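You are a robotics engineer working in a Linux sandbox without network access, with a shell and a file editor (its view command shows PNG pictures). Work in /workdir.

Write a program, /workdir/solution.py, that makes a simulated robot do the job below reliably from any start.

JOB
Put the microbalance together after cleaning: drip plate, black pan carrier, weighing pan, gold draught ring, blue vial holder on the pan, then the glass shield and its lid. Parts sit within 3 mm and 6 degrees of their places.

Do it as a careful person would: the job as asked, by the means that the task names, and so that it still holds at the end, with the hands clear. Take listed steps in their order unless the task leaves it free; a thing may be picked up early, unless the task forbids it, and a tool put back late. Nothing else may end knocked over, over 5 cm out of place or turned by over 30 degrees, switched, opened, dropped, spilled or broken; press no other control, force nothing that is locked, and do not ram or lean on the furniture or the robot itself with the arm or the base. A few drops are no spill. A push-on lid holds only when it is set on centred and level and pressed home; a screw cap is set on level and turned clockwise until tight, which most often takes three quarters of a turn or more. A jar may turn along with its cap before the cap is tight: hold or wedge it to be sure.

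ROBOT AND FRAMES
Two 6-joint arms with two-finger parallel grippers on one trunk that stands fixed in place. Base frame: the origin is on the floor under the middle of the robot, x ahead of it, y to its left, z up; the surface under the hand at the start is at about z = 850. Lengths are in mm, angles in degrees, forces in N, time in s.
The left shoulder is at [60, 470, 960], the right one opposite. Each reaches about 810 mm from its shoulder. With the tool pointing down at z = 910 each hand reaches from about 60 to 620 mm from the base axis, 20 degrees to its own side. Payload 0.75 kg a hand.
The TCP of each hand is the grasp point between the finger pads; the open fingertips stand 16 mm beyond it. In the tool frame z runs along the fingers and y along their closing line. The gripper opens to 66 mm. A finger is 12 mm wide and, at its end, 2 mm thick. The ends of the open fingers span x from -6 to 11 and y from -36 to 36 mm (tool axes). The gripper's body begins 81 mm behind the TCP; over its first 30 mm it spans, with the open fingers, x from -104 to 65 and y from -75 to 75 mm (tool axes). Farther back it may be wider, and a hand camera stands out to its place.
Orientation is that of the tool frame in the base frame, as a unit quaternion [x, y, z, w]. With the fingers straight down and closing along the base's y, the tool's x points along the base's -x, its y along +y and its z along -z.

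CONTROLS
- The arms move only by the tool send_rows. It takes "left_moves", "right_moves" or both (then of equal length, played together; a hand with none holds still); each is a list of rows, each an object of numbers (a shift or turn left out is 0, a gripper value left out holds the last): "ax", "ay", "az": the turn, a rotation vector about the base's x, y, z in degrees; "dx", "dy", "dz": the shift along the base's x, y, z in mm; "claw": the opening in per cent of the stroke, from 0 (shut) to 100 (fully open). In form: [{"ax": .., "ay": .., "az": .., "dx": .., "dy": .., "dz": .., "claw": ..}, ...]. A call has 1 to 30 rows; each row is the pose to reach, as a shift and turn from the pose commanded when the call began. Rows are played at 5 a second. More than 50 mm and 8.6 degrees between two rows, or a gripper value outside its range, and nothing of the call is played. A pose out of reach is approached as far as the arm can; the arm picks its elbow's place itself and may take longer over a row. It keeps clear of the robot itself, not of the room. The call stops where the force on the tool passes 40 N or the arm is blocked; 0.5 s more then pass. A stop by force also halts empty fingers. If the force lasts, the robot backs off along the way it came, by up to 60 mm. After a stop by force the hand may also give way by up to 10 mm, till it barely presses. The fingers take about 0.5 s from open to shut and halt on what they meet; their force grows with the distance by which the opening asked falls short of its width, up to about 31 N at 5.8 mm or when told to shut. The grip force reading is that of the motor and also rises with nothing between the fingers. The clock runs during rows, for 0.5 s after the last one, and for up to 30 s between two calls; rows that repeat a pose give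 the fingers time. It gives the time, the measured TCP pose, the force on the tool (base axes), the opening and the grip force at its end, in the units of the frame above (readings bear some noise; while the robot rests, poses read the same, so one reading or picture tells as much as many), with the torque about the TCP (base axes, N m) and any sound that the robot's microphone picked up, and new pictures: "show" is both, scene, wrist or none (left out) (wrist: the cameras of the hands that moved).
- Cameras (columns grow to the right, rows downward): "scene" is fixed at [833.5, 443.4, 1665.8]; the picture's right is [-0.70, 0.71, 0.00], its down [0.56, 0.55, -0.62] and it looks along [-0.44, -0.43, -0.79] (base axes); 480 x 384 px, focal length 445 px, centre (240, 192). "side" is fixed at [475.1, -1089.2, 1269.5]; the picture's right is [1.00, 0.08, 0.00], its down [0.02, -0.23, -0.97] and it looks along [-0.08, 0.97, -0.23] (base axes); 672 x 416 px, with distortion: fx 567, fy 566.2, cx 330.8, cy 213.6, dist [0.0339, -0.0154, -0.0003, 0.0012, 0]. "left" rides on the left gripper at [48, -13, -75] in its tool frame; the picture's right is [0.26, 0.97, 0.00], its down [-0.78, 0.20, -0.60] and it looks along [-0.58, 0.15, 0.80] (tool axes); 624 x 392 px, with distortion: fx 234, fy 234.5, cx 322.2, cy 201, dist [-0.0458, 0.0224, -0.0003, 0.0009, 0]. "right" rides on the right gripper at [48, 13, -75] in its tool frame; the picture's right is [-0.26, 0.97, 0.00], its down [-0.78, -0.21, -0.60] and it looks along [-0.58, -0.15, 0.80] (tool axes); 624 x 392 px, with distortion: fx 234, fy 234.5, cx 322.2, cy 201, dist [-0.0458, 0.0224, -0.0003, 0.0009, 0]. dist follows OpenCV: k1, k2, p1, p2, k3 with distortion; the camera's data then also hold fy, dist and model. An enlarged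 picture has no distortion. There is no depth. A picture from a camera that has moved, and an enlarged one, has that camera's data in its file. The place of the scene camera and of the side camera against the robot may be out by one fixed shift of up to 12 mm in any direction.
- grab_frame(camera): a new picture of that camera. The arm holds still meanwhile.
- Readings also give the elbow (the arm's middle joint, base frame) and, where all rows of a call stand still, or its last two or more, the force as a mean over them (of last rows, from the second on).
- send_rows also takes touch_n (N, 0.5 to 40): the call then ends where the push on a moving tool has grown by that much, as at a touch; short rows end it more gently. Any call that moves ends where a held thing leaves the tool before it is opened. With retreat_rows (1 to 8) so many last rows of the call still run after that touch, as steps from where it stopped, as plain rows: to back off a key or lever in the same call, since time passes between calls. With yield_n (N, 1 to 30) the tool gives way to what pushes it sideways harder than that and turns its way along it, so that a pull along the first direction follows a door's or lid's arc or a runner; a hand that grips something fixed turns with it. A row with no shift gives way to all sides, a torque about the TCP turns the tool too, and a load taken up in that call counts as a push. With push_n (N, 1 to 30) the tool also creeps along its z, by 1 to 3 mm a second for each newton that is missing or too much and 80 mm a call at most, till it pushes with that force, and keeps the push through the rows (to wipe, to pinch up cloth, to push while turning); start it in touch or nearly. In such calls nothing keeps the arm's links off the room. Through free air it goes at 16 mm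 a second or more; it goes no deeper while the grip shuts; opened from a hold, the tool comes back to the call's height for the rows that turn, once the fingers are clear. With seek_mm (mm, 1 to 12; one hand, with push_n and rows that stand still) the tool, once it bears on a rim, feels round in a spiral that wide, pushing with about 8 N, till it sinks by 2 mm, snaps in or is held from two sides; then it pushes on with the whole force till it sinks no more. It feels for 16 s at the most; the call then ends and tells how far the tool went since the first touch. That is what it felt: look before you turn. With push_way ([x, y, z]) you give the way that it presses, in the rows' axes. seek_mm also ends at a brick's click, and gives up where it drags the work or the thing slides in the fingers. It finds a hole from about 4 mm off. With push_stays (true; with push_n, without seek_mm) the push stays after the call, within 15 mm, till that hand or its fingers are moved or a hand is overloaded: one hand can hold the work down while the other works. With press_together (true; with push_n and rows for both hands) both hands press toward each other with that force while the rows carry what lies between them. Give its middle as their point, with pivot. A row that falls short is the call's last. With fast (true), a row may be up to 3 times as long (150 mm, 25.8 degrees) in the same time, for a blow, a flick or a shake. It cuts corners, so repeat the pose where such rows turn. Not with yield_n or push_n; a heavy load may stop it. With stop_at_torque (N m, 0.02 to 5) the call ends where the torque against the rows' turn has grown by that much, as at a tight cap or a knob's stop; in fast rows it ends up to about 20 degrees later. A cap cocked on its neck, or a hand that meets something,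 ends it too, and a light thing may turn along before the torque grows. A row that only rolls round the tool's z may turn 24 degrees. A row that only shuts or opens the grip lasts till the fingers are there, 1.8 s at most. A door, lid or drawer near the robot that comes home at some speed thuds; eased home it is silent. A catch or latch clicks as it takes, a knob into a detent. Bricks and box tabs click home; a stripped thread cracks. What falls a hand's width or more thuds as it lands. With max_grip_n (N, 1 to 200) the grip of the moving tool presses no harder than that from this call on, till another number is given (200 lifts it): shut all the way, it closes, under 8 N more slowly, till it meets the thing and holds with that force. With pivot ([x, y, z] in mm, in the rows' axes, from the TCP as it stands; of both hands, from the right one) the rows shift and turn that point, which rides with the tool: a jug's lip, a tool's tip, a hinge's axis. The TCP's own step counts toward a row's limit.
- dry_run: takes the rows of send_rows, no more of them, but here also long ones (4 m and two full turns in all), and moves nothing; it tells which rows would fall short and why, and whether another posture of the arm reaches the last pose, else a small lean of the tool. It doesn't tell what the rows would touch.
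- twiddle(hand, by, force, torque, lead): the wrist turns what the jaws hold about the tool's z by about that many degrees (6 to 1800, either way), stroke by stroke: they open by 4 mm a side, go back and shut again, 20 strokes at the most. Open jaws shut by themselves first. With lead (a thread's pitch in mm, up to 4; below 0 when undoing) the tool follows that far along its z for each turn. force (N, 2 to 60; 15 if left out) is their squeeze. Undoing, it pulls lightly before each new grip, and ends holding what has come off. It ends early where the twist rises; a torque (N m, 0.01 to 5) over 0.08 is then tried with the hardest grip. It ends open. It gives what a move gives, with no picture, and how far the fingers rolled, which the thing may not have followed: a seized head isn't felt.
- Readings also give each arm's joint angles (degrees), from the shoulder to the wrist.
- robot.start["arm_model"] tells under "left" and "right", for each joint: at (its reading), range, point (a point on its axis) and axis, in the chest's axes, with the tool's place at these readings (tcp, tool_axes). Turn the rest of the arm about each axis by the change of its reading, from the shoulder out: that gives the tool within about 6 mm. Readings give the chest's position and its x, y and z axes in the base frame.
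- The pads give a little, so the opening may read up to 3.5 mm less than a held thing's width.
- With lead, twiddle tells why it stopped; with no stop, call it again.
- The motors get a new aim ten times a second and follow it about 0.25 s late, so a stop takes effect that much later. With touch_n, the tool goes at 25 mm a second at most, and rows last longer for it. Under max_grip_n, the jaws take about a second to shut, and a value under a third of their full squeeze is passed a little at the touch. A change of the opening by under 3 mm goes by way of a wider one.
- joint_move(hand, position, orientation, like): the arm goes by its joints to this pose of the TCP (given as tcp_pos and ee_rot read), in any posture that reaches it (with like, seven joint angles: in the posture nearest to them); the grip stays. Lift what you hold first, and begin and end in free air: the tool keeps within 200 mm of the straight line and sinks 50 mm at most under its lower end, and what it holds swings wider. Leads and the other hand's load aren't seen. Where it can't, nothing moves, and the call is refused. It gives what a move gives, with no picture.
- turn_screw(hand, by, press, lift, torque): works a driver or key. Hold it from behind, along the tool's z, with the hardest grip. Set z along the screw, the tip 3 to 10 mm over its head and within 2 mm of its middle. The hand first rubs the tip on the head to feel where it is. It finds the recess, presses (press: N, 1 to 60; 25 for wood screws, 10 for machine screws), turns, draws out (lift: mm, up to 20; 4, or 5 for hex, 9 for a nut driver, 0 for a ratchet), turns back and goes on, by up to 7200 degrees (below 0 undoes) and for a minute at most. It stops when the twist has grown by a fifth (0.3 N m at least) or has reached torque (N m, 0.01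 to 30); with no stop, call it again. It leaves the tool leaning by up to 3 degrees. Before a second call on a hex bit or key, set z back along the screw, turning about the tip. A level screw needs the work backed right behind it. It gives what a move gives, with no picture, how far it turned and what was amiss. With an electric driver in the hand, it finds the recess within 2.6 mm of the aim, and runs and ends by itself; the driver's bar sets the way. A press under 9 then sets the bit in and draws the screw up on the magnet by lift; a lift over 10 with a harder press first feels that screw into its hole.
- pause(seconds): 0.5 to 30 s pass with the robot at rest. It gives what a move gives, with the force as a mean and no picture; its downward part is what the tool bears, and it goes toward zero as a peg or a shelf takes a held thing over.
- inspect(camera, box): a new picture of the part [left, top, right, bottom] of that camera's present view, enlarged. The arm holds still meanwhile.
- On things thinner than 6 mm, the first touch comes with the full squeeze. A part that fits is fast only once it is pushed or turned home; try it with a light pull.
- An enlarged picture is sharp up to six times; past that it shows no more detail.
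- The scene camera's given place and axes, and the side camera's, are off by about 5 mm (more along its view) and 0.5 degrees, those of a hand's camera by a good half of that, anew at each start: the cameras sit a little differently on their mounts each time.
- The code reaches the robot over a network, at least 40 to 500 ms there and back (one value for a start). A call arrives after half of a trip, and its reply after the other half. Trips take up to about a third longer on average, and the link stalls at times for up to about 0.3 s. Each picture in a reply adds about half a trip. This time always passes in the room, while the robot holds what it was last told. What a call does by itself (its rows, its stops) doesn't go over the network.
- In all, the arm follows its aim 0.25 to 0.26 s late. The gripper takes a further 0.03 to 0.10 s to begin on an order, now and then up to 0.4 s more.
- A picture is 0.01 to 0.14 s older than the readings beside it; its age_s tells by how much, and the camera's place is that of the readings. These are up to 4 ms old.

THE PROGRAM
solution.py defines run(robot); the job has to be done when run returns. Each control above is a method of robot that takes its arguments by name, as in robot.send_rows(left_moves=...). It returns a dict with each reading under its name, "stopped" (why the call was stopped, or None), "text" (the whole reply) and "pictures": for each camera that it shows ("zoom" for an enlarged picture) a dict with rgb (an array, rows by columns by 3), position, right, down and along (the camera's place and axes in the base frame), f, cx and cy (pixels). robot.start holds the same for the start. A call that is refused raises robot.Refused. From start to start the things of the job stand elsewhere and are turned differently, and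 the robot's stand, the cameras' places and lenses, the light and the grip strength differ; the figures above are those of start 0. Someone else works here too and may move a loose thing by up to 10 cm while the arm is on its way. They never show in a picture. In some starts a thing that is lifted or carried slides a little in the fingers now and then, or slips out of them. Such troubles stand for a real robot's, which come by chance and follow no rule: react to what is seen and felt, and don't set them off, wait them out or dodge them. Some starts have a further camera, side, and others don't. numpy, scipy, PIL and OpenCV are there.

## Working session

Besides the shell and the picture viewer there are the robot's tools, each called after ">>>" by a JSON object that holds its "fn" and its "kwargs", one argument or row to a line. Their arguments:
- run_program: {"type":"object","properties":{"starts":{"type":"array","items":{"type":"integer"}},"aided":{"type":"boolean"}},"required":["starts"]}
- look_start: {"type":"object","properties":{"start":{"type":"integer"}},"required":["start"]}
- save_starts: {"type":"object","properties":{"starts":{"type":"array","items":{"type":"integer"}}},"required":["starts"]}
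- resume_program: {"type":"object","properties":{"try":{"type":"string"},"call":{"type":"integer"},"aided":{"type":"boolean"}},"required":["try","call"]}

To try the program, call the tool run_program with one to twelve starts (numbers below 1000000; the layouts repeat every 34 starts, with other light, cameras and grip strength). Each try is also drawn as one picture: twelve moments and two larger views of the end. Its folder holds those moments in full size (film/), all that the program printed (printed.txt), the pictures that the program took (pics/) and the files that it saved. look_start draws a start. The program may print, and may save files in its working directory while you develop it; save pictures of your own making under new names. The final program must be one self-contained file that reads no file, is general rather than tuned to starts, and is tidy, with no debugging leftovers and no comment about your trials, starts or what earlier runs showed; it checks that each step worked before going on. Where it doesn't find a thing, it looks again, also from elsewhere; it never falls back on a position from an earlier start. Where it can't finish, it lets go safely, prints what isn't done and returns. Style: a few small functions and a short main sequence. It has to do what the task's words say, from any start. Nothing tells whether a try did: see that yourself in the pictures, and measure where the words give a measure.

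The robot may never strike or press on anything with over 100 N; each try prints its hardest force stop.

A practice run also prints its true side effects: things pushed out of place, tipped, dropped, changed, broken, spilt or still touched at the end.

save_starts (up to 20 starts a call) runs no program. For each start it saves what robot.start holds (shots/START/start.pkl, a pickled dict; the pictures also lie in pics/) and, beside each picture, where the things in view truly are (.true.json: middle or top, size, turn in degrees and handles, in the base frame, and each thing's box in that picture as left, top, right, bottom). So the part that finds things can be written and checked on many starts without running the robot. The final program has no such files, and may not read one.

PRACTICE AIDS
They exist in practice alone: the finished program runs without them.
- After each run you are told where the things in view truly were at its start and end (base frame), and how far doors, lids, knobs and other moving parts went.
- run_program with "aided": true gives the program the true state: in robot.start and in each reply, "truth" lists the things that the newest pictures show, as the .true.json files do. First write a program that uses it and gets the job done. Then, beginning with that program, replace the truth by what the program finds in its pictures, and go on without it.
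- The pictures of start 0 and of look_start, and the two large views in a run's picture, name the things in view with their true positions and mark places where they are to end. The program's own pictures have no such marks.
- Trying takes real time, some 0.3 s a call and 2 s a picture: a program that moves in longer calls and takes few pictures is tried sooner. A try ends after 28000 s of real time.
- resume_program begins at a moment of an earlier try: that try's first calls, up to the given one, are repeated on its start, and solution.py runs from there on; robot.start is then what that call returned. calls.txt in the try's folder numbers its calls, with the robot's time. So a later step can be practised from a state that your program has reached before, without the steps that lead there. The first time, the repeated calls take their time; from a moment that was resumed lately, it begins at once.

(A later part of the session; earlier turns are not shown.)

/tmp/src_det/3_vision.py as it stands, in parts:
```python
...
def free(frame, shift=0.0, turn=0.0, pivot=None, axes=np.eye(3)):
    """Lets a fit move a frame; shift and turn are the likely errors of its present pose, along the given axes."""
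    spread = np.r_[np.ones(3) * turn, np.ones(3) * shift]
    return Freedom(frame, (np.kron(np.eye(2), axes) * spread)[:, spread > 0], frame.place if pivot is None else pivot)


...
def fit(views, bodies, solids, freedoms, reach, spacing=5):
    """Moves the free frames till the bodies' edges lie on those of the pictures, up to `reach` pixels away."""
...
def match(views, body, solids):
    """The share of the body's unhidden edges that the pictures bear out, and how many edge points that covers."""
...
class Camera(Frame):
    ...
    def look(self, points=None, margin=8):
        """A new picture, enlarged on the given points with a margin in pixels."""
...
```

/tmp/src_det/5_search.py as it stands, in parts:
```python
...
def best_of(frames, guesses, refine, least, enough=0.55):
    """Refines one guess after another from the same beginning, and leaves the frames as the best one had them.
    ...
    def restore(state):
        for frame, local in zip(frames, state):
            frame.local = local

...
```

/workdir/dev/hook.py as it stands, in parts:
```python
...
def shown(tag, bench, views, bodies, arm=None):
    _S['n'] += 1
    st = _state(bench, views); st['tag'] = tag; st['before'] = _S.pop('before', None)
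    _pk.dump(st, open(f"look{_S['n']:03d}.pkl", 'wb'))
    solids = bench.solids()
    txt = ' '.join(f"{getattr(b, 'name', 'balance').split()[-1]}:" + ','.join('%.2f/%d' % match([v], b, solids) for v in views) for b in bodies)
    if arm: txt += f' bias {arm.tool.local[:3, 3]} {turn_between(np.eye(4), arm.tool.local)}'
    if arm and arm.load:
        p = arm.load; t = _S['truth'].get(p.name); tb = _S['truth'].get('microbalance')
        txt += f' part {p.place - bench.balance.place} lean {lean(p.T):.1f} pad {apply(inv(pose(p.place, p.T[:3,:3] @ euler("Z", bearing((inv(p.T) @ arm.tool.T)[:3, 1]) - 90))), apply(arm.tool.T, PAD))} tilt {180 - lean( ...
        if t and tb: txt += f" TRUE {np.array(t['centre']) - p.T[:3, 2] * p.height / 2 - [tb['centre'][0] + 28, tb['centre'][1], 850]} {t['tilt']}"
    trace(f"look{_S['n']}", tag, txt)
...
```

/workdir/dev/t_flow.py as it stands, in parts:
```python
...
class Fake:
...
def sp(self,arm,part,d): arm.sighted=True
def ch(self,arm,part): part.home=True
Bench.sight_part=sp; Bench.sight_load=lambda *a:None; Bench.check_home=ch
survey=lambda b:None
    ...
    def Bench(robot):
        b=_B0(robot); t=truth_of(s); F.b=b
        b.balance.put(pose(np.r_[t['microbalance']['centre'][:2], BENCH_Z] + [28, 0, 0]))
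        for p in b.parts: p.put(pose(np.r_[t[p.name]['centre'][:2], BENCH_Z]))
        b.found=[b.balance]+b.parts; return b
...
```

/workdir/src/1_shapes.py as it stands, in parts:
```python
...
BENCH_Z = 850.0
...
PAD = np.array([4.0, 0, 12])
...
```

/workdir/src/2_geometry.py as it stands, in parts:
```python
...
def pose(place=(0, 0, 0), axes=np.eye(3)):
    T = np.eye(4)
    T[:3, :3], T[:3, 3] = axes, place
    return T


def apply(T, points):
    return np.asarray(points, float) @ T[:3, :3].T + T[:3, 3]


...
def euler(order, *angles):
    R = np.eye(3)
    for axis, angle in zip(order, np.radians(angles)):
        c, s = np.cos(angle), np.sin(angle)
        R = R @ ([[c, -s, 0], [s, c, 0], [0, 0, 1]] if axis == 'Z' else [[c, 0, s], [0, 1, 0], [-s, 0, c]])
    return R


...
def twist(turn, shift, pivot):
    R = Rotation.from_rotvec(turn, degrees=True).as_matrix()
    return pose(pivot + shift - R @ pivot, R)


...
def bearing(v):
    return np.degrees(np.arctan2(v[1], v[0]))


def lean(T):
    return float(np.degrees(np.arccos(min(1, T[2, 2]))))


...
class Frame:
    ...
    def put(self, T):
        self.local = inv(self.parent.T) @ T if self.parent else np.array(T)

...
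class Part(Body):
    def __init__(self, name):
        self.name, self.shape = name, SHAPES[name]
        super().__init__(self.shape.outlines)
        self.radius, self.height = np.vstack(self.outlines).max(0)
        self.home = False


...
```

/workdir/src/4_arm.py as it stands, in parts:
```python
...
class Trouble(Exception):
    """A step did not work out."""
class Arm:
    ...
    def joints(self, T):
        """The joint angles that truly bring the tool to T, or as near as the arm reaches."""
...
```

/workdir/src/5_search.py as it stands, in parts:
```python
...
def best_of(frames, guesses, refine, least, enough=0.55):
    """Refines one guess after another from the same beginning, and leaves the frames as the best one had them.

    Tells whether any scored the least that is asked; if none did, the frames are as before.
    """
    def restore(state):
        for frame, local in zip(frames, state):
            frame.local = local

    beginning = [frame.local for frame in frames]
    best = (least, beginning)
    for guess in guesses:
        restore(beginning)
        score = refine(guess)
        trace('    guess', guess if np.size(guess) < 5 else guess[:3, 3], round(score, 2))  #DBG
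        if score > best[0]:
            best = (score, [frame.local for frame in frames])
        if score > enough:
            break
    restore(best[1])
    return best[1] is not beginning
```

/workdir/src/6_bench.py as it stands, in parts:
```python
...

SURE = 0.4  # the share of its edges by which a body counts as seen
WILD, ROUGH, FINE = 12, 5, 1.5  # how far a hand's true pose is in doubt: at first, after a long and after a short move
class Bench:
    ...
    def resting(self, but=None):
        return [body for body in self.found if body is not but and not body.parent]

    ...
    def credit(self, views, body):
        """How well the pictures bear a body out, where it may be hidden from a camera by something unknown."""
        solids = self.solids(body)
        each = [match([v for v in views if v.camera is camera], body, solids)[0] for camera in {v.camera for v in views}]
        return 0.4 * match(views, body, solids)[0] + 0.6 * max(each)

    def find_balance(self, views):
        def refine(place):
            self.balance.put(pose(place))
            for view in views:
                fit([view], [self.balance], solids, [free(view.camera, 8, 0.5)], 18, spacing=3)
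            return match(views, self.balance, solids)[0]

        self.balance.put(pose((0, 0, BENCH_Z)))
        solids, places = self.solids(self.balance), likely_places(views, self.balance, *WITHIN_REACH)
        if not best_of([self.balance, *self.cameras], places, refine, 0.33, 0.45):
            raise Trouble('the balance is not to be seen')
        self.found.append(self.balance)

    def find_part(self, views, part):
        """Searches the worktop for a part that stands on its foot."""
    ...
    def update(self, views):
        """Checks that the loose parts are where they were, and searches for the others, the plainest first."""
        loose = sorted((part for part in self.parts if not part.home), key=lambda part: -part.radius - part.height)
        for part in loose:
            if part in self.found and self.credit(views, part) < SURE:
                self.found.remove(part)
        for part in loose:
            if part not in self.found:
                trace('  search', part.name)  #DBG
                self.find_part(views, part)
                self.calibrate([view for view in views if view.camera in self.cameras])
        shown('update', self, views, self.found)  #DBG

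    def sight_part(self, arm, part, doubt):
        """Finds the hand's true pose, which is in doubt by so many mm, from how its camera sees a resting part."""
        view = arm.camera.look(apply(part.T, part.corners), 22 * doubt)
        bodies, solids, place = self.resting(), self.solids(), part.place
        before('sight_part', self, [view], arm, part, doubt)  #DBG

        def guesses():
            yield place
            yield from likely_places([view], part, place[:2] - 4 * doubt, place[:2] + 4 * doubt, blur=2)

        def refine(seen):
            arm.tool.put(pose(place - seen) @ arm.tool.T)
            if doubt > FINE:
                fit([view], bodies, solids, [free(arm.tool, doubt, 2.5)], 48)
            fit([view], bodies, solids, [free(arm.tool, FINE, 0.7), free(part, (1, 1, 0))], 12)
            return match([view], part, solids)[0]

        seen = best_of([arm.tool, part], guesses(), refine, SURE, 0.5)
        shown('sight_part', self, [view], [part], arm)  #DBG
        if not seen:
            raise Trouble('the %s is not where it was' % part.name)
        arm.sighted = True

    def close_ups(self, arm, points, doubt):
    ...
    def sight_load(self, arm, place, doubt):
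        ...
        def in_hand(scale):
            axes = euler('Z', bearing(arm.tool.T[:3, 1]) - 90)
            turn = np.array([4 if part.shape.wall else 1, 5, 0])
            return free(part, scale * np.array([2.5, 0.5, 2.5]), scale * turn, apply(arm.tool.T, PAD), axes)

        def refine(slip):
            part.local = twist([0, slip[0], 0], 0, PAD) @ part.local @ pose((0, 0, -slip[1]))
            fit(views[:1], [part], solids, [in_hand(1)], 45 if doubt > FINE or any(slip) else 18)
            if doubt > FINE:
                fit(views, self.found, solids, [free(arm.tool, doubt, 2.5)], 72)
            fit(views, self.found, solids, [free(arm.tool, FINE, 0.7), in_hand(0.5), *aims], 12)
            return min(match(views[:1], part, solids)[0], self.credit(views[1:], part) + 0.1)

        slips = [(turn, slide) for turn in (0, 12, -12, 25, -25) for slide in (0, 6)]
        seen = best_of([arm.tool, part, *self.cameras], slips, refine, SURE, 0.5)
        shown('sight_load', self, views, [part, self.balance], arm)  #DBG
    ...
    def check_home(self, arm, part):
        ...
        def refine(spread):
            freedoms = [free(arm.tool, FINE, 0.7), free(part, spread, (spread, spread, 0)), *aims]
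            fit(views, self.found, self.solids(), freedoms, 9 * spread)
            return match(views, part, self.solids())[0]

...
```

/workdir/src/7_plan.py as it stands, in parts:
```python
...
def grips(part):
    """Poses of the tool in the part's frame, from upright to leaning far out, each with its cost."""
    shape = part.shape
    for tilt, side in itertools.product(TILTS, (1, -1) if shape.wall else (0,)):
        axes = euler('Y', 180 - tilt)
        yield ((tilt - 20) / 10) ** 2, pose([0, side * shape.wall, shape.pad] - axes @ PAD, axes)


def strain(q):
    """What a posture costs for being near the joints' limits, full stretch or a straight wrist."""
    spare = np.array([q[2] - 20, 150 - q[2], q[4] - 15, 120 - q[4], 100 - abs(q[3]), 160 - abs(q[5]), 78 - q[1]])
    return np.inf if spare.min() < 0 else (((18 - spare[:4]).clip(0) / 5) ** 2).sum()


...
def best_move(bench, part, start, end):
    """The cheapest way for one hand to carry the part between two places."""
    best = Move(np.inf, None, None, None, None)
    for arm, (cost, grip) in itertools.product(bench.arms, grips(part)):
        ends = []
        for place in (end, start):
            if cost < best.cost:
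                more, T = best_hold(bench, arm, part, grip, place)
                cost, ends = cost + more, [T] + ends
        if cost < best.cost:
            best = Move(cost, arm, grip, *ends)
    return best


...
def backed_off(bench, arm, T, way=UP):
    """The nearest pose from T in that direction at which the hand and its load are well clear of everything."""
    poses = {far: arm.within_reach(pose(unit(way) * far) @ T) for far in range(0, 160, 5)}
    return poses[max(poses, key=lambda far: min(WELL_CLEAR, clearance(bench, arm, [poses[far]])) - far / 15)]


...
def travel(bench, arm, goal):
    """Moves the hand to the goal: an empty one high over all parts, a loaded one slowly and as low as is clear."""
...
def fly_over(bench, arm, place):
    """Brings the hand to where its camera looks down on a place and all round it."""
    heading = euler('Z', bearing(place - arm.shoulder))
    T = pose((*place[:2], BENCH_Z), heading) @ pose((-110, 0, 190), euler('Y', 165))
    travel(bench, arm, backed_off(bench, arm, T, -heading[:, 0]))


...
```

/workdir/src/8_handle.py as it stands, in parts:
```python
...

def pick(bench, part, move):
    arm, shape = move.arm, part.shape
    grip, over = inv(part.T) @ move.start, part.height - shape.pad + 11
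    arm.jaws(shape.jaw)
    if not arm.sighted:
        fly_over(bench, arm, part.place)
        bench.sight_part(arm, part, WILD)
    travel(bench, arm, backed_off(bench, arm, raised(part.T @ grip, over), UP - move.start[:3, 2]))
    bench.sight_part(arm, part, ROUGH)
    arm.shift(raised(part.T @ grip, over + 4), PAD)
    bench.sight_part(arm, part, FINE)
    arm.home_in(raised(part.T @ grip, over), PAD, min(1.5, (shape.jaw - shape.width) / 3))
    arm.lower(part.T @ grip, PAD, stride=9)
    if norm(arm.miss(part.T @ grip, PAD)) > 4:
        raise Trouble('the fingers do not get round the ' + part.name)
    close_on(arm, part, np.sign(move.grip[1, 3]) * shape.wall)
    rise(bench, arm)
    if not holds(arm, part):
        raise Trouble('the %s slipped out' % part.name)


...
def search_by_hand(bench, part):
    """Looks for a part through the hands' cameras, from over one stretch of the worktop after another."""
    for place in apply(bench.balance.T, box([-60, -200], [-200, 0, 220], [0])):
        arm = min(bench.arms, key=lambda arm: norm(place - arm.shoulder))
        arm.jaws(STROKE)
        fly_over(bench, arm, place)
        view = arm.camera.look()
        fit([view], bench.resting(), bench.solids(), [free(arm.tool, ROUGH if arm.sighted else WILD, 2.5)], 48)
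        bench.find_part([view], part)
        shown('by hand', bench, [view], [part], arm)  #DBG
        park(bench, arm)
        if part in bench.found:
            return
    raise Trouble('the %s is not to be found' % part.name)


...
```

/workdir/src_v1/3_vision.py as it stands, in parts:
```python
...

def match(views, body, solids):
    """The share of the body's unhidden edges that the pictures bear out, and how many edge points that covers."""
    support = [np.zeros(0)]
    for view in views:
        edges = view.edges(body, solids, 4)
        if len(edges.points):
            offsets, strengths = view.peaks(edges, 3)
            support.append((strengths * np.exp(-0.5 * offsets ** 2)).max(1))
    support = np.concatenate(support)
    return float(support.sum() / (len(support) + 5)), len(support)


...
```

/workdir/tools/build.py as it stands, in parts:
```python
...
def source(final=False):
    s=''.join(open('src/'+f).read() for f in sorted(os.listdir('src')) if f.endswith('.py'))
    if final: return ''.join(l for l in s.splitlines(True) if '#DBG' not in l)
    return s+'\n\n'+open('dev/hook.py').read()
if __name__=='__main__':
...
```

View /workdir/view/a.png

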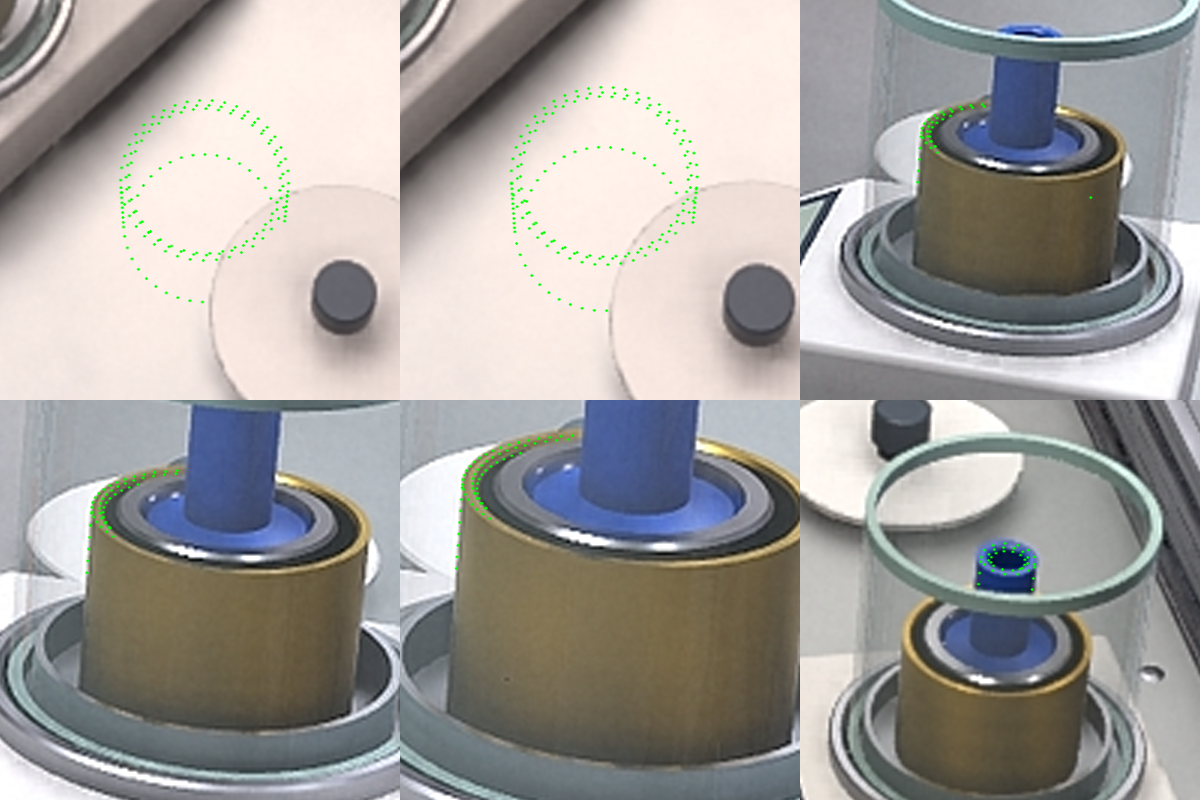

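```bash
cd /workdir && python - <<'EOF'
def sub(p,a,b,n=1):
    s=open(p).read(); assert s.count(a)>=1,(p,a); 
    if n==1: assert s.count(a)==1,(p,a,s.count(a))
    open(p,'w').write(s.replace(a,b))
V,B,P,H,G='src/3_vision.py','src/6_bench.py','src/7_plan.py','src/8_handle.py','src/2_geometry.py'
sub(V,'''def match(views, body, solids):
    """The share of the body's unhidden edges that the pictures bear out, and how many edge points that covers."""
    support = [np.zeros(0)]
    for view in views:
''','''def match(views, bodies, solids):
    """The share of the bodies' unhidden edges that the pictures bear out."""
    support = [np.zeros(0)]
    for view, body in itertools.product(views, bodies):
''')
sub(V,'''    return float(support.sum() / (len(support) + 5)), len(support)''','''    return float(support.sum() / (len(support) + 5))''')
sub(B,"SURE = 0.4  #","SURE = 0.33  #")
sub(B,'''        each = [match([v for v in views if v.camera is camera], body, solids)[0] for camera in {v.camera for v in views}]
        return 0.4 * match(views, body, solids)[0] + 0.6 * max(each)''','''        each = [match([v for v in views if v.camera is camera], [body], solids) for camera in {v.camera for v in views}]
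        return 0.4 * match(views, [body], solids) + 0.6 * max(each)''')
sub(B,"return match(views, self.balance, solids)[0]","return match(views, [self.balance], solids)")
sub(B,"places, refine, 0.33, 0.45)","places, refine, SURE, 0.45)")
sub(B,"self.credit(views, part) < SURE:","self.credit(views, part) < SURE + 0.05:")
sub(B,'''    def sight_part(self, arm, part, doubt):''','''    def sight_hand(self, arm):
        """Finds the hand's true pose roughly, from a wide picture of all that its camera sees. Gives the picture."""
        view, bodies, solids = arm.camera.look(), self.resting(), self.solids()

        def refine(reach):
            fit([view], bodies, solids, [free(arm.tool, WILD, 2.5)], reach)
            return match([view], bodies, solids)

        arm.sighted |= best_of([arm.tool], (48, 24, 72), refine, SURE, 0.45)
        shown('sight_hand', self, [view], bodies, arm)  #DBG
        return view

    def sight_part(self, arm, part, doubt):''')
sub(B,"return match([view], part, solids)[0]","return match([view], [part], solids)")
sub(B,'''            raise Trouble('the %s is not where it was' % part.name)
        arm.sighted = True
''','''            raise Trouble('the %s is not where it was' % part.name)
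''')
sub(B,'''            part.local = twist([0, slip[0], 0], 0, PAD) @ part.local @ pose((0, 0, -slip[1]))
            fit(views[:1], [part], solids, [in_hand(1)], 45 if doubt > FINE or any(slip) else 18)
''','''            if slip:
                part.local = twist([0, slip[0], 0], 0, PAD) @ part.local @ pose((0, 0, -slip[1]))
                fit(views[:1], [part], solids, [in_hand(1)], 45)
''')
sub(B,'''            return min(match(views[:1], part, solids)[0], self.credit(views[1:], part) + 0.1)

        slips = [(turn, slide) for turn in (0, 12, -12, 25, -25) for slide in (0, 6)]
''','''            return min(match(views[:1], [part], solids), self.credit(views[1:], part)) + (0.04 if slip else 0.06)

        slips = [None] * (doubt == FINE) + list(itertools.product((0, 12, -12, 25, -25), (0, 6)))
''')
sub(B,"return match(views, part, self.solids())[0]","return match(views, [part], self.solids())")
sub(G,"        self.home = False\n","        self.home, self.failed = False, []\n")
sub(P,'''        axes = euler('Y', 180 - tilt)
        yield ((tilt - 20) / 10) ** 2, pose([0, side * shape.wall, shape.pad] - axes @ PAD, axes)
''','''        axes = euler('Y', 180 - tilt)
        pad = max(shape.pad, part.height - 0.45 * (70 - tilt)) if side else shape.pad
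        yield ((tilt - 20) / 10) ** 2, pose([0, side * shape.wall, pad] - axes @ PAD, axes)
''')
sub(P,'''    """Poses of the tool in the part's frame, from upright to leaning far out, each with its cost."""''','''    """Poses of the tool in the part's frame, each with its cost. The more it leans, the less deep it takes a wall."""''')
sub(P,'''        ends = []
        for place in (end, start):''','''        cost += 3 * sum(move.arm is arm and np.allclose(move.grip, grip) for move in part.failed) ** 2
        ends = []
        for place in (end, start):''')
sub(P,'''    heading = euler('Z', bearing(place - arm.shoulder))
    T = pose((*place[:2], BENCH_Z), heading) @ pose((-110, 0, 190), euler('Y', 165))
    travel(bench, arm, backed_off(bench, arm, T, -heading[:, 0]))
''','''    poses = [pose((*place[:2], BENCH_Z), euler('ZY', bearing(place - arm.shoulder), 180 - tilt)) @ pose((0, 0, -200))
             for tilt in (45, 30, 15, 0)]
    T = min(poses, key=lambda T: strain(arm.joints(T)) + abs(lean(T) - 160) / 10)
    travel(bench, arm, backed_off(bench, arm, T, -T[:3, 2]))
''')
sub(H,"part.height - shape.pad + 11","part.height - apply(move.grip, PAD)[2] + 11")
sub(H,"        bench.sight_part(arm, part, WILD)\n","        bench.sight_hand(arm)\n")
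sub(H,'''        view = arm.camera.look()
        fit([view], bench.resting(), bench.solids(), [free(arm.tool, ROUGH if arm.sighted else WILD, 2.5)], 48)
        bench.find_part([view], part)
        shown('by hand', bench, [view], [part], arm)  #DBG
''','''        bench.find_part([bench.sight_hand(arm)], part)
''')
sub(H,'''    pick(bench, part, move)
    put(bench, part, move, place)
''','''    part.failed.append(move)
    pick(bench, part, move)
    put(bench, part, move, place)
    part.failed.pop()
''')
sub('dev/hook.py',"'%.2f/%d' % match([v], b, solids)","'%.2f' % match([v], [b], solids)")
sub('dev/t_flow.py',"Bench.sight_part=sp;","Bench.sight_part=sp; Bench.sight_hand=lambda s,a:sp(s,a,0,0);")
sub('src/5_search.py',"guess if np.size(guess) < 5 else guess[:3, 3]","guess")
EOF
python dev/t_flow.py 1 15 | cut -c1-200; python tools/build.py
cat > /tmp/x.py <<'EOF'
exec(open('/workdir/dev/lib.py').read())
for run,n in (('011_start1',2),('011_start21',9),('011_start15',2),('011_start32',16),('011_start9',31)):
    b,V,st=restore(run,n,'before'); arm=[a for a in b.arms if a.camera is V[0].camera][0]; arm.camera.look=lambda *a:V[0]
    os.chdir('/tmp'); b.sight_hand(arm); os.chdir('/workdir')
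EOF
python /tmp/x.py
```

```text
 1 L40(5) L10(2) L20(0) L20(1) L20(0) L20(0) L20(0) [room 16] | rows 1191 calls 156 28s travel 1.2s
15 R40(5) L50(10) R45(8) R45(7) R45(7) L55(13) L55(13) | rows 1448 calls 167 30s travel 1.3s
1160 lines
[0]     guess 48 0.5
[0] look1 sight_hand balance:0.59 shield:0.00 lid:0.00 ring:0.56 holder:0.00 plate:0.33 carrier:0.00 pan:0.55 bias [-1.9 -7.5 -3. ] [ 3.3 -1.  -1.1]
[0]     guess 48 0.51
[0] look2 sight_hand balance:0.54 shield:0.00 lid:0.00 ring:0.59 holder:0.00 plate:0.39 carrier:0.66 pan:0.00 bias [-1.4 -4.7 -6.9] [ 0.6 -3.6 -1.5]
[0]     guess 48 0.67
[0] look3 sight_hand balance:0.00 shield:0.67 lid:0.00 ring:0.65 holder:0.68 plate:0.66 carrier:0.00 pan:0.61 bias [ 0.7 -0.5 -2.7] [ 3.4 -2.2 -2.2]
[0]     guess 48 0.63
[0] look4 sight_hand balance:0.55 shield:0.54 lid:0.55 ring:0.61 holder:0.65 plate:0.00 carrier:0.71 pan:0.56 bias [ 9.4 -7.7 -5.1] [ 0.7 -0.6  0.6]
[0]     guess 48 0.69
[0] look5 sight_hand balance:0.70 shield:0.00 lid:0.00 ring:0.59 holder:0.70 plate:0.67 carrier:0.00 pan:0.59 bias [-3.9 -9.9  1.4] [ 0.  -1.3 -0.8]
```

>>> {"fn": "run_program", "kwargs": {
  "starts": [1,15,4,6,7,8,10,11,13,16,23,29],
  "aided": true
}}

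```text
start 1: the program ran to its end; ended at 724 s after 356 calls; force stops 0; side effects: none; picture: runs/012_start1/film.png
truly, at the start (base frame, mm): drip plate middle [435.0, -129.0, 857.0], turned 79.0 degrees; pan carrier middle [255.0, 350.0, 862.0], turned -29.0 degrees; weighing pan middle [376.0, -14.0, 857.0], turned -69.0 degrees; draught ring middle [481.0, 17.0, 873.0], turned 167.0 degrees; vial holder middle [296.0, 41.0, 870.0], turned -16.0 degrees; glass shield middle [287.0, 248.0, 900.0], turned 78.0 degrees; shield lid middle [509.0, 317.0, 866.0], turned 106.0 degrees; microbalance middle [455.0, 140.0, 893.0], turned -90.0 degrees; top drawer middle [419.0, -325.0, 736.0], slid to 0.0 (shut 0.0, open 475.0)
truly, at the end (base frame, mm): drip plate middle [483.0, 140.0, 909.0], turned 145.0 degrees; pan carrier middle [483.0, 140.0, 930.0], turned -36.0 degrees; weighing pan middle [483.0, 140.0, 944.0], turned -49.0 degrees; draught ring middle [483.0, 140.0, 928.0], turned 146.0 degrees; vial holder middle [484.0, 139.0, 965.0], turned -2.0 degrees; glass shield middle [483.0, 140.0, 952.0], turned 84.0 degrees; shield lid middle [483.0, 140.0, 1011.0], turned 85.0 degrees; vortex mixer key middle [659.0, -435.0, 876.0], slid to -0.0 (shut 0.0, open 2.0); microbalance middle [455.0, 140.0, 893.0], turned -90.0 degrees; vortex cup middle [730.0, -435.0, 955.0], slid to -0.0 (shut 0.0, open 3.0)
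truly, parts that move: top drawer slides from 0 (shut) to 475 (open) mm: 0 at the start, 0 to 0 on the way, 0 at the end; vortex cup slides from 0 (shut) to 3 (open) mm: -0 at the start, -0 to -0 on the way, -0 at the end; vortex mixer key slides from 0 (shut) to 2 (open) mm: -0 at the start, -0 to -0 on the way, -0 at the end; second drawer slides from 0 (shut) to 475 (open) mm: 0 at the start, 0 to 0 on the way, 0 at the end; tare key slides from 0 (shut) to 2 (open) mm: -0 at the start, -0 to -0 on the way, -0 at the end; scale power key slides from 0 (shut) to 2 (open) mm: -0 at the start, -0 to -0 on the way, -0 at the end; cell light button slides from 0 (shut) to 2 (open) mm: -0 at the start, -0 to -0 on the way, -0 at the end
a move was stopped: stopped in row 8 (left hand): the held thing left the tool; the commanded pose is now the measured one
the vial holder is not where it was
The balance is put together.
calls 356 pics 158 real 1243 cpu 145

start 15: the program ran to its end; ended at 752 s after 350 calls; force stops 0; side effects: none; picture: runs/012_start15/film.png
truly, at the start (base frame, mm): drip plate middle [489.0, -163.0, 857.0], turned -104.0 degrees; pan carrier middle [356.0, 235.0, 862.0], turned 138.0 degrees; weighing pan middle [386.0, -142.0, 857.0], turned -166.0 degrees; draught ring middle [366.0, 65.0, 873.0], turned 162.0 degrees; vial holder middle [394.0, -66.0, 870.0], turned 179.0 degrees; glass shield middle [467.0, 174.0, 900.0], turned 84.0 degrees; shield lid middle [612.0, 177.0, 866.0], turned -18.0 degrees; microbalance middle [555.0, -10.0, 893.0], turned -90.0 degrees; cell light button middle [658.0, -210.0, 1140.0], slid to -0.0 (shut 0.0, open 2.0)
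truly, at the end (base frame, mm): drip plate middle [583.0, -10.0, 909.0], turned -59.0 degrees; pan carrier middle [583.0, -10.0, 930.0], turned 120.0 degrees; weighing pan middle [583.0, -10.0, 944.0], turned 159.0 degrees; draught ring middle [582.0, -10.0, 928.0], turned 143.0 degrees; vial holder middle [584.0, -10.0, 965.0], turned 162.0 degrees; glass shield middle [583.0, -11.0, 952.0], turned 40.0 degrees; shield lid middle [583.0, -10.0, 1011.0], turned -62.0 degrees
truly, parts that move: cell light button slides from 0 (shut) to 2 (open) mm: -0 at the start, -0 to -0 on the way, -0 at the end; top drawer slides from 0 (shut) to 475 (open) mm: 0 at the start, 0 to 0 on the way, 0 at the end; tare key slides from 0 (shut) to 2 (open) mm: -0 at the start, -0 to -0 on the way, -0 at the end; scale power key slides from 0 (shut) to 2 (open) mm: -0 at the start, -0 to -0 on the way, -0 at the end; second drawer slides from 0 (shut) to 475 (open) mm: 0 at the start, 0 to 0 on the way, 0 at the end
The balance is put together.
calls 350 pics 150 real 1319 cpu 171

start 4: the program ran to its end; ended at 658 s after 317 calls; force stops 0; side effects: none; picture: runs/012_start4/film.png
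truly, at the start (base frame, mm): drip plate middle [554.0, -104.0, 857.0], turned -87.0 degrees; pan carrier middle [367.0, 40.0, 862.0], turned 137.0 degrees; weighing pan middle [287.0, 195.0, 857.0], turned -133.0 degrees; draught ring middle [367.0, -78.0, 873.0], turned -16.0 degrees; vial holder middle [329.0, -157.0, 870.0], turned 149.0 degrees; glass shield middle [395.0, 200.0, 900.0], turned -175.0 degrees; shield lid middle [540.0, 304.0, 866.0], turned -152.0 degrees; microbalance middle [505.0, 40.0, 893.0], turned -90.0 degrees; cell light button middle [608.0, -160.0, 1140.0], slid to -0.0 (shut 0.0, open 2.0)
truly, at the end (base frame, mm): drip plate middle [534.0, 40.0, 909.0], turned -65.0 degrees; pan carrier middle [533.0, 40.0, 930.0], turned 134.0 degrees; weighing pan middle [534.0, 40.0, 944.0], turned -151.0 degrees; draught ring middle [533.0, 40.0, 928.0], turned 2.0 degrees; vial holder middle [534.0, 40.0, 965.0], turned 169.0 degrees; glass shield middle [533.0, 40.0, 952.0], turned 155.0 degrees; shield lid middle [533.0, 39.0, 1011.0], turned 154.0 degrees
truly, parts that move: cell light button slides from 0 (shut) to 2 (open) mm: -0 at the start, -0 to -0 on the way, -0 at the end; scale power key slides from 0 (shut) to 2 (open) mm: -0 at the start, -0 to -0 on the way, -0 at the end; vortex cup slides from 0 (shut) to 3 (open) mm: -0 at the start, -0 to -0 on the way, -0 at the end; top drawer slides from 0 (shut) to 475 (open) mm: 0 at the start, 0 to 0 on the way, 0 at the end; tare key slides from 0 (shut) to 2 (open) mm: -0 at the start, -0 to -0 on the way, -0 at the end; second drawer slides from 0 (shut) to 475 (open) mm: 0 at the start, 0 to 0 on the way, 0 at the end
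The balance is put together.
calls 317 pics 144 real 1191 cpu 136

start 6: the program ran to its end; ended at 595 s after 356 calls; force stops 0; side effects: none; picture: runs/012_start6/film.png
truly, at the start (base frame, mm): drip plate middle [545.0, -98.0, 857.0], turned 94.0 degrees; pan carrier middle [356.0, 115.0, 862.0], turned 71.0 degrees; weighing pan middle [328.0, 27.0, 857.0], turned 126.0 degrees; draught ring middle [436.0, -33.0, 873.0], turned -160.0 degrees; vial holder middle [405.0, -125.0, 870.0], turned 95.0 degrees; glass shield middle [363.0, 294.0, 900.0], turned -2.0 degrees; shield lid middle [504.0, 303.0, 866.0], turned -124.0 degrees; microbalance middle [505.0, 90.0, 893.0], turned -90.0 degrees
truly, at the end (base frame, mm): drip plate middle [534.0, 90.0, 909.0], turned 74.0 degrees; pan carrier middle [533.0, 90.0, 930.0], turned 83.0 degrees; weighing pan middle [533.0, 90.0, 944.0], turned 150.0 degrees; draught ring middle [533.0, 90.0, 928.0], turned -161.0 degrees; vial holder middle [534.0, 90.0, 965.0], turned 116.0 degrees; glass shield middle [533.0, 90.0, 952.0], turned -32.0 degrees; shield lid middle [534.0, 89.0, 1011.0], turned -173.0 degrees; top drawer middle [469.0, -375.0, 736.0], slid to 0.0 (shut 0.0, open 475.0)
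truly, parts that move: top drawer slides from 0 (shut) to 475 (open) mm: 0 at the start, 0 to 0 on the way, 0 at the end; tare key slides from 0 (shut) to 2 (open) mm: -0 at the start, -0 to -0 on the way, -0 at the end; scale power key slides from 0 (shut) to 2 (open) mm: -0 at the start, -0 to -0 on the way, -0 at the end; second drawer slides from 0 (shut) to 475 (open) mm: 0 at the start, 0 to 0 on the way, 0 at the end; cell light button slides from 0 (shut) to 2 (open) mm: -0 at the start, -0 to -0 on the way, -0 at the end
a move was stopped: stopped in row 9 (left hand): the held thing left the tool; the commanded pose is now the measured one
The balance is put together.
calls 356 pics 158 real 1169 cpu 146

start 7: the program ran to its end; ended at 703 s after 322 calls; force stops 0; side effects: none; picture: runs/012_start7/film.png
truly, at the start (base frame, mm): drip plate middle [551.0, -111.0, 857.0], turned -158.0 degrees; pan carrier middle [370.0, 138.0, 862.0], turned -43.0 degrees; weighing pan middle [380.0, -187.0, 857.0], turned 86.0 degrees; draught ring middle [398.0, -97.0, 873.0], turned -85.0 degrees; vial holder middle [339.0, -7.0, 870.0], turned -1.0 degrees; glass shield middle [409.0, 249.0, 900.0], turned 81.0 degrees; shield lid middle [554.0, 226.0, 866.0], turned 149.0 degrees; microbalance middle [505.0, 40.0, 893.0], turned -90.0 degrees; cell light button middle [608.0, -160.0, 1140.0], slid to -0.0 (shut 0.0, open 2.0)
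truly, at the end (base frame, mm): drip plate middle [533.0, 39.0, 909.0], turned -164.0 degrees; pan carrier middle [533.0, 40.0, 930.0], turned -69.0 degrees; weighing pan middle [533.0, 40.0, 944.0], turned 61.0 degrees; draught ring middle [533.0, 38.0, 928.0], turned -69.0 degrees; vial holder middle [533.0, 40.0, 965.0], turned 2.0 degrees; glass shield middle [533.0, 40.0, 952.0], turned 29.0 degrees; shield lid middle [534.0, 40.0, 1011.0], turned 102.0 degrees; top drawer middle [469.0, -425.0, 736.0], slid to 0.0 (shut 0.0, open 475.0)
truly, parts that move: cell light button slides from 0 (shut) to 2 (open) mm: -0 at the start, -0 to -0 on the way, -0 at the end; top drawer slides from 0 (shut) to 475 (open) mm: 0 at the start, 0 to 0 on the way, 0 at the end; tare key slides from 0 (shut) to 2 (open) mm: -0 at the start, -0 to -0 on the way, -0 at the end; scale power key slides from 0 (shut) to 2 (open) mm: -0 at the start, -0 to -0 on the way, -0 at the end; vortex cup slides from 0 (shut) to 3 (open) mm: -0 at the start, -0 to -0 on the way, -0 at the end; second drawer slides from 0 (shut) to 475 (open) mm: 0 at the start, 0 to 0 on the way, 0 at the end
The balance is put together.
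calls 322 pics 144 real 1230 cpu 137

start 8: the program ran to its end; ended at 875 s after 399 calls; force stops 0; side effects: none; picture: runs/012_start8/film.png
truly, at the start (base frame, mm): drip plate middle [492.0, -63.0, 857.0], turned -176.0 degrees; pan carrier middle [324.0, 213.0, 862.0], turned 22.0 degrees; weighing pan middle [275.0, 44.0, 857.0], turned -42.0 degrees; draught ring middle [397.0, 61.0, 873.0], turned -69.0 degrees; vial holder middle [547.0, 74.0, 870.0], turned 140.0 degrees; glass shield middle [330.0, 407.0, 900.0], turned -18.0 degrees; shield lid middle [475.0, 349.0, 866.0], turned 156.0 degrees; microbalance middle [455.0, 190.0, 893.0], turned -90.0 degrees; cell light button middle [558.0, -10.0, 1140.0], slid to -0.0 (shut 0.0, open 2.0); top drawer middle [419.0, -275.0, 736.0], slid to 0.0 (shut 0.0, open 475.0); tube cap middle [715.0, -63.0, 967.0], turned -140.0 degrees; tube cap middle [715.0, -125.0, 967.0], turned -118.0 degrees
truly, at the end (base frame, mm): drip plate middle [483.0, 190.0, 909.0], turned -157.0 degrees; pan carrier middle [483.0, 190.0, 930.0], turned 49.0 degrees; weighing pan middle [483.0, 190.0, 944.0], turned -11.0 degrees; draught ring middle [482.0, 190.0, 928.0], turned -51.0 degrees; vial holder middle [482.0, 189.0, 965.0], turned 152.0 degrees; glass shield middle [483.0, 189.0, 952.0], turned -58.0 degrees; shield lid middle [483.0, 190.0, 1011.0], turned 141.0 degrees; top drawer middle [419.0, -275.0, 736.0], slid to 0.0 (shut 0.0, open 475.0); vortex mixer key middle [659.0, -385.0, 876.0], slid to -0.0 (shut 0.0, open 2.0)
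truly, parts that move: cell light button slides from 0 (shut) to 2 (open) mm: -0 at the start, -0 to -0 on the way, -0 at the end; top drawer slides from 0 (shut) to 475 (open) mm: 0 at the start, 0 to 0 on the way, 0 at the end; vortex mixer key slides from 0 (shut) to 2 (open) mm: -0 at the start, -0 to -0 on the way, -0 at the end; tare key slides from 0 (shut) to 2 (open) mm: -0 at the start, -0 to -0 on the way, -0 at the end; second drawer slides from 0 (shut) to 475 (open) mm: 0 at the start, 0 to 0 on the way, 0 at the end; scale power key slides from 0 (shut) to 2 (open) mm: -0 at the start, -0 to -0 on the way, -0 at the end
the left hand does not come to its goal
the vial holder is not where it was
a move was stopped: stopped in row 10 (left hand): the held thing left the tool; the commanded pose is now the measured one
The balance is put together.
calls 399 pics 172 real 1444 cpu 172

start 10: the program ran to its end; ended at 613 s after 281 calls; force stops 0; side effects: none; picture: runs/012_start10/film.png
truly, at the start (base frame, mm): drip plate middle [557.0, -224.0, 857.0], turned -174.0 degrees; pan carrier middle [500.0, -115.0, 862.0], turned -170.0 degrees; weighing pan middle [335.0, -15.0, 857.0], turned 57.0 degrees; draught ring middle [422.0, -201.0, 873.0], turned 140.0 degrees; vial holder middle [393.0, -119.0, 870.0], turned 12.0 degrees; glass shield middle [371.0, 244.0, 900.0], turned 72.0 degrees; shield lid middle [542.0, 138.0, 866.0], turned 174.0 degrees; cell light button middle [608.0, -210.0, 1140.0], slid to -0.0 (shut 0.0, open 2.0); microbalance middle [505.0, -10.0, 893.0], turned -90.0 degrees; tube cap middle [765.0, -263.0, 967.0], turned -140.0 degrees; top drawer middle [469.0, -475.0, 736.0], slid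 to 0.0 (shut 0.0, open 475.0); tube cap middle [765.0, -325.0, 967.0], turned -118.0 degrees
truly, at the end (base frame, mm): drip plate middle [510.0, -187.0, 857.0], turned -166.0 degrees; pan carrier middle [500.0, -115.0, 862.0], turned -170.0 degrees; weighing pan middle [335.0, -15.0, 857.0], turned 57.0 degrees; draught ring middle [422.0, -201.0, 873.0], turned 140.0 degrees; vial holder middle [393.0, -119.0, 870.0], turned 12.0 degrees; glass shield middle [371.0, 244.0, 900.0], turned 72.0 degrees; shield lid middle [542.0, 138.0, 866.0], turned 174.0 degrees
truly, parts that move: cell light button slides from 0 (shut) to 2 (open) mm: -0 at the start, -0 to -0 on the way, -0 at the end; top drawer slides from 0 (shut) to 475 (open) mm: 0 at the start, 0 to 0 on the way, 0 at the end; vortex cup slides from 0 (shut) to 3 (open) mm: -0 at the start, -0 to -0 on the way, -0 at the end
a move was stopped: stopped in row 16 (right hand): the held thing left the tool; the commanded pose is now the measured one
the right hand does not come to its goal
the right hand does not come to its goal
the right hand does not come to its goal
the right hand does not come to its goal
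the right hand does not come to its goal
the right hand does not come to its goal
the right hand does not come to its goal
the right hand does not come to its goal
the right hand does not come to its goal
the right hand does not come to its goal
the right hand does not come to its goal
Not in place: drip plate, pan carrier, weighing pan, draught ring, vial holder, glass shield, shield lid
calls 281 pics 99 real 937 cpu 106

start 11: the program ran to its end; ended at 559 s after 335 calls; force stops 0; side effects: none; picture: runs/012_start11/film.png
truly, at the start (base frame, mm): drip plate middle [508.0, -99.0, 857.0], turned -177.0 degrees; pan carrier middle [307.0, 21.0, 862.0], turned -44.0 degrees; weighing pan middle [309.0, -151.0, 857.0], turned 177.0 degrees; draught ring middle [419.0, -208.0, 873.0], turned 164.0 degrees; vial holder middle [408.0, -77.0, 870.0], turned 113.0 degrees; glass shield middle [325.0, 212.0, 900.0], turned 144.0 degrees; shield lid middle [524.0, 208.0, 866.0], turned 39.0 degrees; microbalance middle [505.0, 40.0, 893.0], turned -90.0 degrees
truly, at the end (base frame, mm): drip plate middle [533.0, 40.0, 909.0], turned 130.0 degrees; pan carrier middle [533.0, 40.0, 930.0], turned -40.0 degrees; weighing pan middle [533.0, 40.0, 944.0], turned -157.0 degrees; draught ring middle [533.0, 40.0, 928.0], turned 145.0 degrees; vial holder middle [532.0, 39.0, 965.0], turned 127.0 degrees; glass shield middle [533.0, 40.0, 952.0], turned 175.0 degrees; shield lid middle [533.0, 40.0, 1011.0], turned -4.0 degrees; top drawer middle [469.0, -425.0, 736.0], slid to 0.0 (shut 0.0, open 475.0); cell light button middle [608.0, -160.0, 1140.0], slid to -0.0 (shut 0.0, open 2.0)
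truly, parts that move: top drawer slides from 0 (shut) to 475 (open) mm: 0 at the start, 0 to 0 on the way, 0 at the end; cell light button slides from 0 (shut) to 2 (open) mm: -0 at the start, -0 to -0 on the way, -0 at the end; tare key slides from 0 (shut) to 2 (open) mm: -0 at the start, -0 to -0 on the way, -0 at the end; scale power key slides from 0 (shut) to 2 (open) mm: -0 at the start, -0 to -0 on the way, -0 at the end; second drawer slides from 0 (shut) to 475 (open) mm: 0 at the start, 0 to 0 on the way, 0 at the end
the drip plate is not where it was
The balance is put together.
calls 335 pics 157 real 1095 cpu 148

start 13: the program ran to its end; ended at 584 s after 312 calls; force stops 0; side effects: none; picture: runs/012_start13/film.png
truly, at the start (base frame, mm): drip plate middle [515.0, -154.0, 857.0], turned 18.0 degrees; pan carrier middle [399.0, -177.0, 862.0], turned -92.0 degrees; weighing pan middle [258.0, -150.0, 857.0], turned 101.0 degrees; draught ring middle [408.0, -87.0, 873.0], turned -73.0 degrees; vial holder middle [263.0, 199.0, 870.0], turned -68.0 degrees; glass shield middle [273.0, 2.0, 900.0], turned 73.0 degrees; shield lid middle [437.0, 235.0, 866.0], turned -143.0 degrees; microbalance middle [455.0, 40.0, 893.0], turned -90.0 degrees; cell light button middle [558.0, -160.0, 1140.0], slid to -0.0 (shut 0.0, open 2.0)
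truly, at the end (base frame, mm): drip plate middle [484.0, 40.0, 909.0], turned 50.0 degrees; pan carrier middle [483.0, 40.0, 930.0], turned -50.0 degrees; weighing pan middle [482.0, 40.0, 944.0], turned 97.0 degrees; draught ring middle [483.0, 40.0, 928.0], turned -45.0 degrees; vial holder middle [483.0, 39.0, 965.0], turned -72.0 degrees; glass shield middle [484.0, 40.0, 952.0], turned 92.0 degrees; shield lid middle [483.0, 40.0, 1011.0], turned 172.0 degrees
truly, parts that move: cell light button slides from 0 (shut) to 2 (open) mm: -0 at the start, -0 to -0 on the way, -0 at the end; tare key slides from 0 (shut) to 2 (open) mm: -0 at the start, -0 to -0 on the way, -0 at the end; scale power key slides from 0 (shut) to 2 (open) mm: -0 at the start, -0 to -0 on the way, -0 at the end; top drawer slides from 0 (shut) to 475 (open) mm: 0 at the start, 0 to 0 on the way, 0 at the end; second drawer slides from 0 (shut) to 475 (open) mm: 0 at the start, 0 to 0 on the way, 0 at the end
The balance is put together.
calls 312 pics 144 real 1125 cpu 139

start 16: the program ran to its end; ended at 649 s after 355 calls; force stops 0; side effects: none; picture: runs/012_start16/film.png
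truly, at the start (base frame, mm): drip plate middle [560.0, -28.0, 857.0], turned 48.0 degrees; pan carrier middle [418.0, 236.0, 862.0], turned -100.0 degrees; weighing pan middle [398.0, 112.0, 857.0], turned -3.0 degrees; draught ring middle [444.0, -19.0, 873.0], turned -173.0 degrees; vial holder middle [316.0, -61.0, 870.0], turned 28.0 degrees; glass shield middle [394.0, 368.0, 900.0], turned 97.0 degrees; shield lid middle [538.0, 313.0, 866.0], turned 36.0 degrees; microbalance middle [555.0, 140.0, 893.0], turned -90.0 degrees; cell light button middle [658.0, -60.0, 1140.0], slid to -0.0 (shut 0.0, open 2.0)
truly, at the end (base frame, mm): drip plate middle [583.0, 139.0, 909.0], turned 72.0 degrees; pan carrier middle [583.0, 140.0, 930.0], turned -128.0 degrees; weighing pan middle [583.0, 139.0, 944.0], turned 44.0 degrees; draught ring middle [582.0, 139.0, 928.0], turned -154.0 degrees; vial holder middle [583.0, 139.0, 965.0], turned 61.0 degrees; glass shield middle [583.0, 140.0, 952.0], turned 86.0 degrees; shield lid middle [583.0, 140.0, 1011.0], turned 54.0 degrees; top drawer middle [519.0, -325.0, 736.0], slid to 0.0 (shut 0.0, open 475.0)
truly, parts that move: cell light button slides from 0 (shut) to 2 (open) mm: -0 at the start, -0 to -0 on the way, -0 at the end; top drawer slides from 0 (shut) to 475 (open) mm: 0 at the start, 0 to 0 on the way, 0 at the end; tare key slides from 0 (shut) to 2 (open) mm: -0 at the start, -0 to -0 on the way, -0 at the end; scale power key slides from 0 (shut) to 2 (open) mm: -0 at the start, -0 to -0 on the way, -0 at the end; second drawer slides from 0 (shut) to 475 (open) mm: 0 at the start, 0 to 0 on the way, 0 at the end
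The balance is put together.
calls 355 pics 161 real 1217 cpu 158

start 23: the program ran to its end; ended at 577 s after 350 calls; force stops 0; side effects: none; picture: runs/012_start23/film.png
truly, at the start (base frame, mm): drip plate middle [605.0, 5.0, 857.0], turned -101.0 degrees; pan carrier middle [348.0, 345.0, 862.0], turned -151.0 degrees; weighing pan middle [336.0, 156.0, 857.0], turned 72.0 degrees; draught ring middle [525.0, -148.0, 873.0], turned -81.0 degrees; vial holder middle [415.0, 153.0, 870.0], turned -107.0 degrees; glass shield middle [462.0, 303.0, 900.0], turned 80.0 degrees; shield lid middle [601.0, 353.0, 866.0], turned 61.0 degrees; microbalance middle [555.0, 140.0, 893.0], turned -90.0 degrees
truly, at the end (base frame, mm): drip plate middle [583.0, 140.0, 909.0], turned -76.0 degrees; pan carrier middle [583.0, 140.0, 930.0], turned -129.0 degrees; weighing pan middle [583.0, 140.0, 944.0], turned 120.0 degrees; draught ring middle [583.0, 140.0, 928.0], turned -40.0 degrees; vial holder middle [583.0, 140.0, 965.0], turned -126.0 degrees; glass shield middle [583.0, 140.0, 952.0], turned 82.0 degrees; shield lid middle [583.0, 140.0, 1011.0], turned 42.0 degrees
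truly, parts that move: cell light button slides from 0 (shut) to 2 (open) mm: -0 at the start, -0 to -0 on the way, -0 at the end; tare key slides from 0 (shut) to 2 (open) mm: -0 at the start, -0 to -0 on the way, -0 at the end; scale power key slides from 0 (shut) to 2 (open) mm: -0 at the start, -0 to -0 on the way, -0 at the end; top drawer slides from 0 (shut) to 475 (open) mm: 0 at the start, 0 to 0 on the way, 0 at the end; second drawer slides from 0 (shut) to 475 (open) mm: 0 at the start, 0 to 0 on the way, 0 at the end
The balance is put together.
calls 350 pics 161 real 1119 cpu 139

start 29: the program ran to its end; ended at 697 s after 406 calls; force stops 0; side effects: none; picture: runs/012_start29/film.png
truly, at the start (base frame, mm): drip plate middle [557.0, -113.0, 857.0], turned 88.0 degrees; pan carrier middle [378.0, -51.0, 862.0], turned -122.0 degrees; weighing pan middle [352.0, 148.0, 857.0], turned -168.0 degrees; draught ring middle [440.0, -183.0, 873.0], turned -117.0 degrees; vial holder middle [308.0, -93.0, 870.0], turned 147.0 degrees; glass shield middle [378.0, 263.0, 900.0], turned -106.0 degrees; shield lid middle [523.0, 256.0, 866.0], turned 81.0 degrees; microbalance middle [505.0, 90.0, 893.0], turned -90.0 degrees; cell light button middle [608.0, -110.0, 1140.0], slid to -0.0 (shut 0.0, open 2.0)
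truly, at the end (base frame, mm): drip plate middle [533.0, 89.0, 909.0], turned 137.0 degrees; pan carrier middle [533.0, 90.0, 930.0], turned -101.0 degrees; weighing pan middle [533.0, 90.0, 944.0], turned 156.0 degrees; draught ring middle [533.0, 90.0, 928.0], turned -68.0 degrees; vial holder middle [534.0, 89.0, 965.0], turned 174.0 degrees; glass shield middle [533.0, 89.0, 952.0], turned -99.0 degrees; shield lid middle [533.0, 90.0, 1011.0], turned 66.0 degrees; top drawer middle [469.0, -375.0, 736.0], slid to 0.0 (shut 0.0, open 475.0)
truly, parts that move: cell light button slides from 0 (shut) to 2 (open) mm: -0 at the start, -0 to -0 on the way, -0 at the end; top drawer slides from 0 (shut) to 475 (open) mm: 0 at the start, 0 to 0 on the way, 0 at the end; tare key slides from 0 (shut) to 2 (open) mm: -0 at the start, -0 to -0 on the way, -0 at the end; scale power key slides from 0 (shut) to 2 (open) mm: -0 at the start, -0 to -0 on the way, -0 at the end; second drawer slides from 0 (shut) to 475 (open) mm: 0 at the start, 0 to 0 on the way, 0 at the end
The balance is put together.
calls 406 pics 178 real 1285 cpu 153
```

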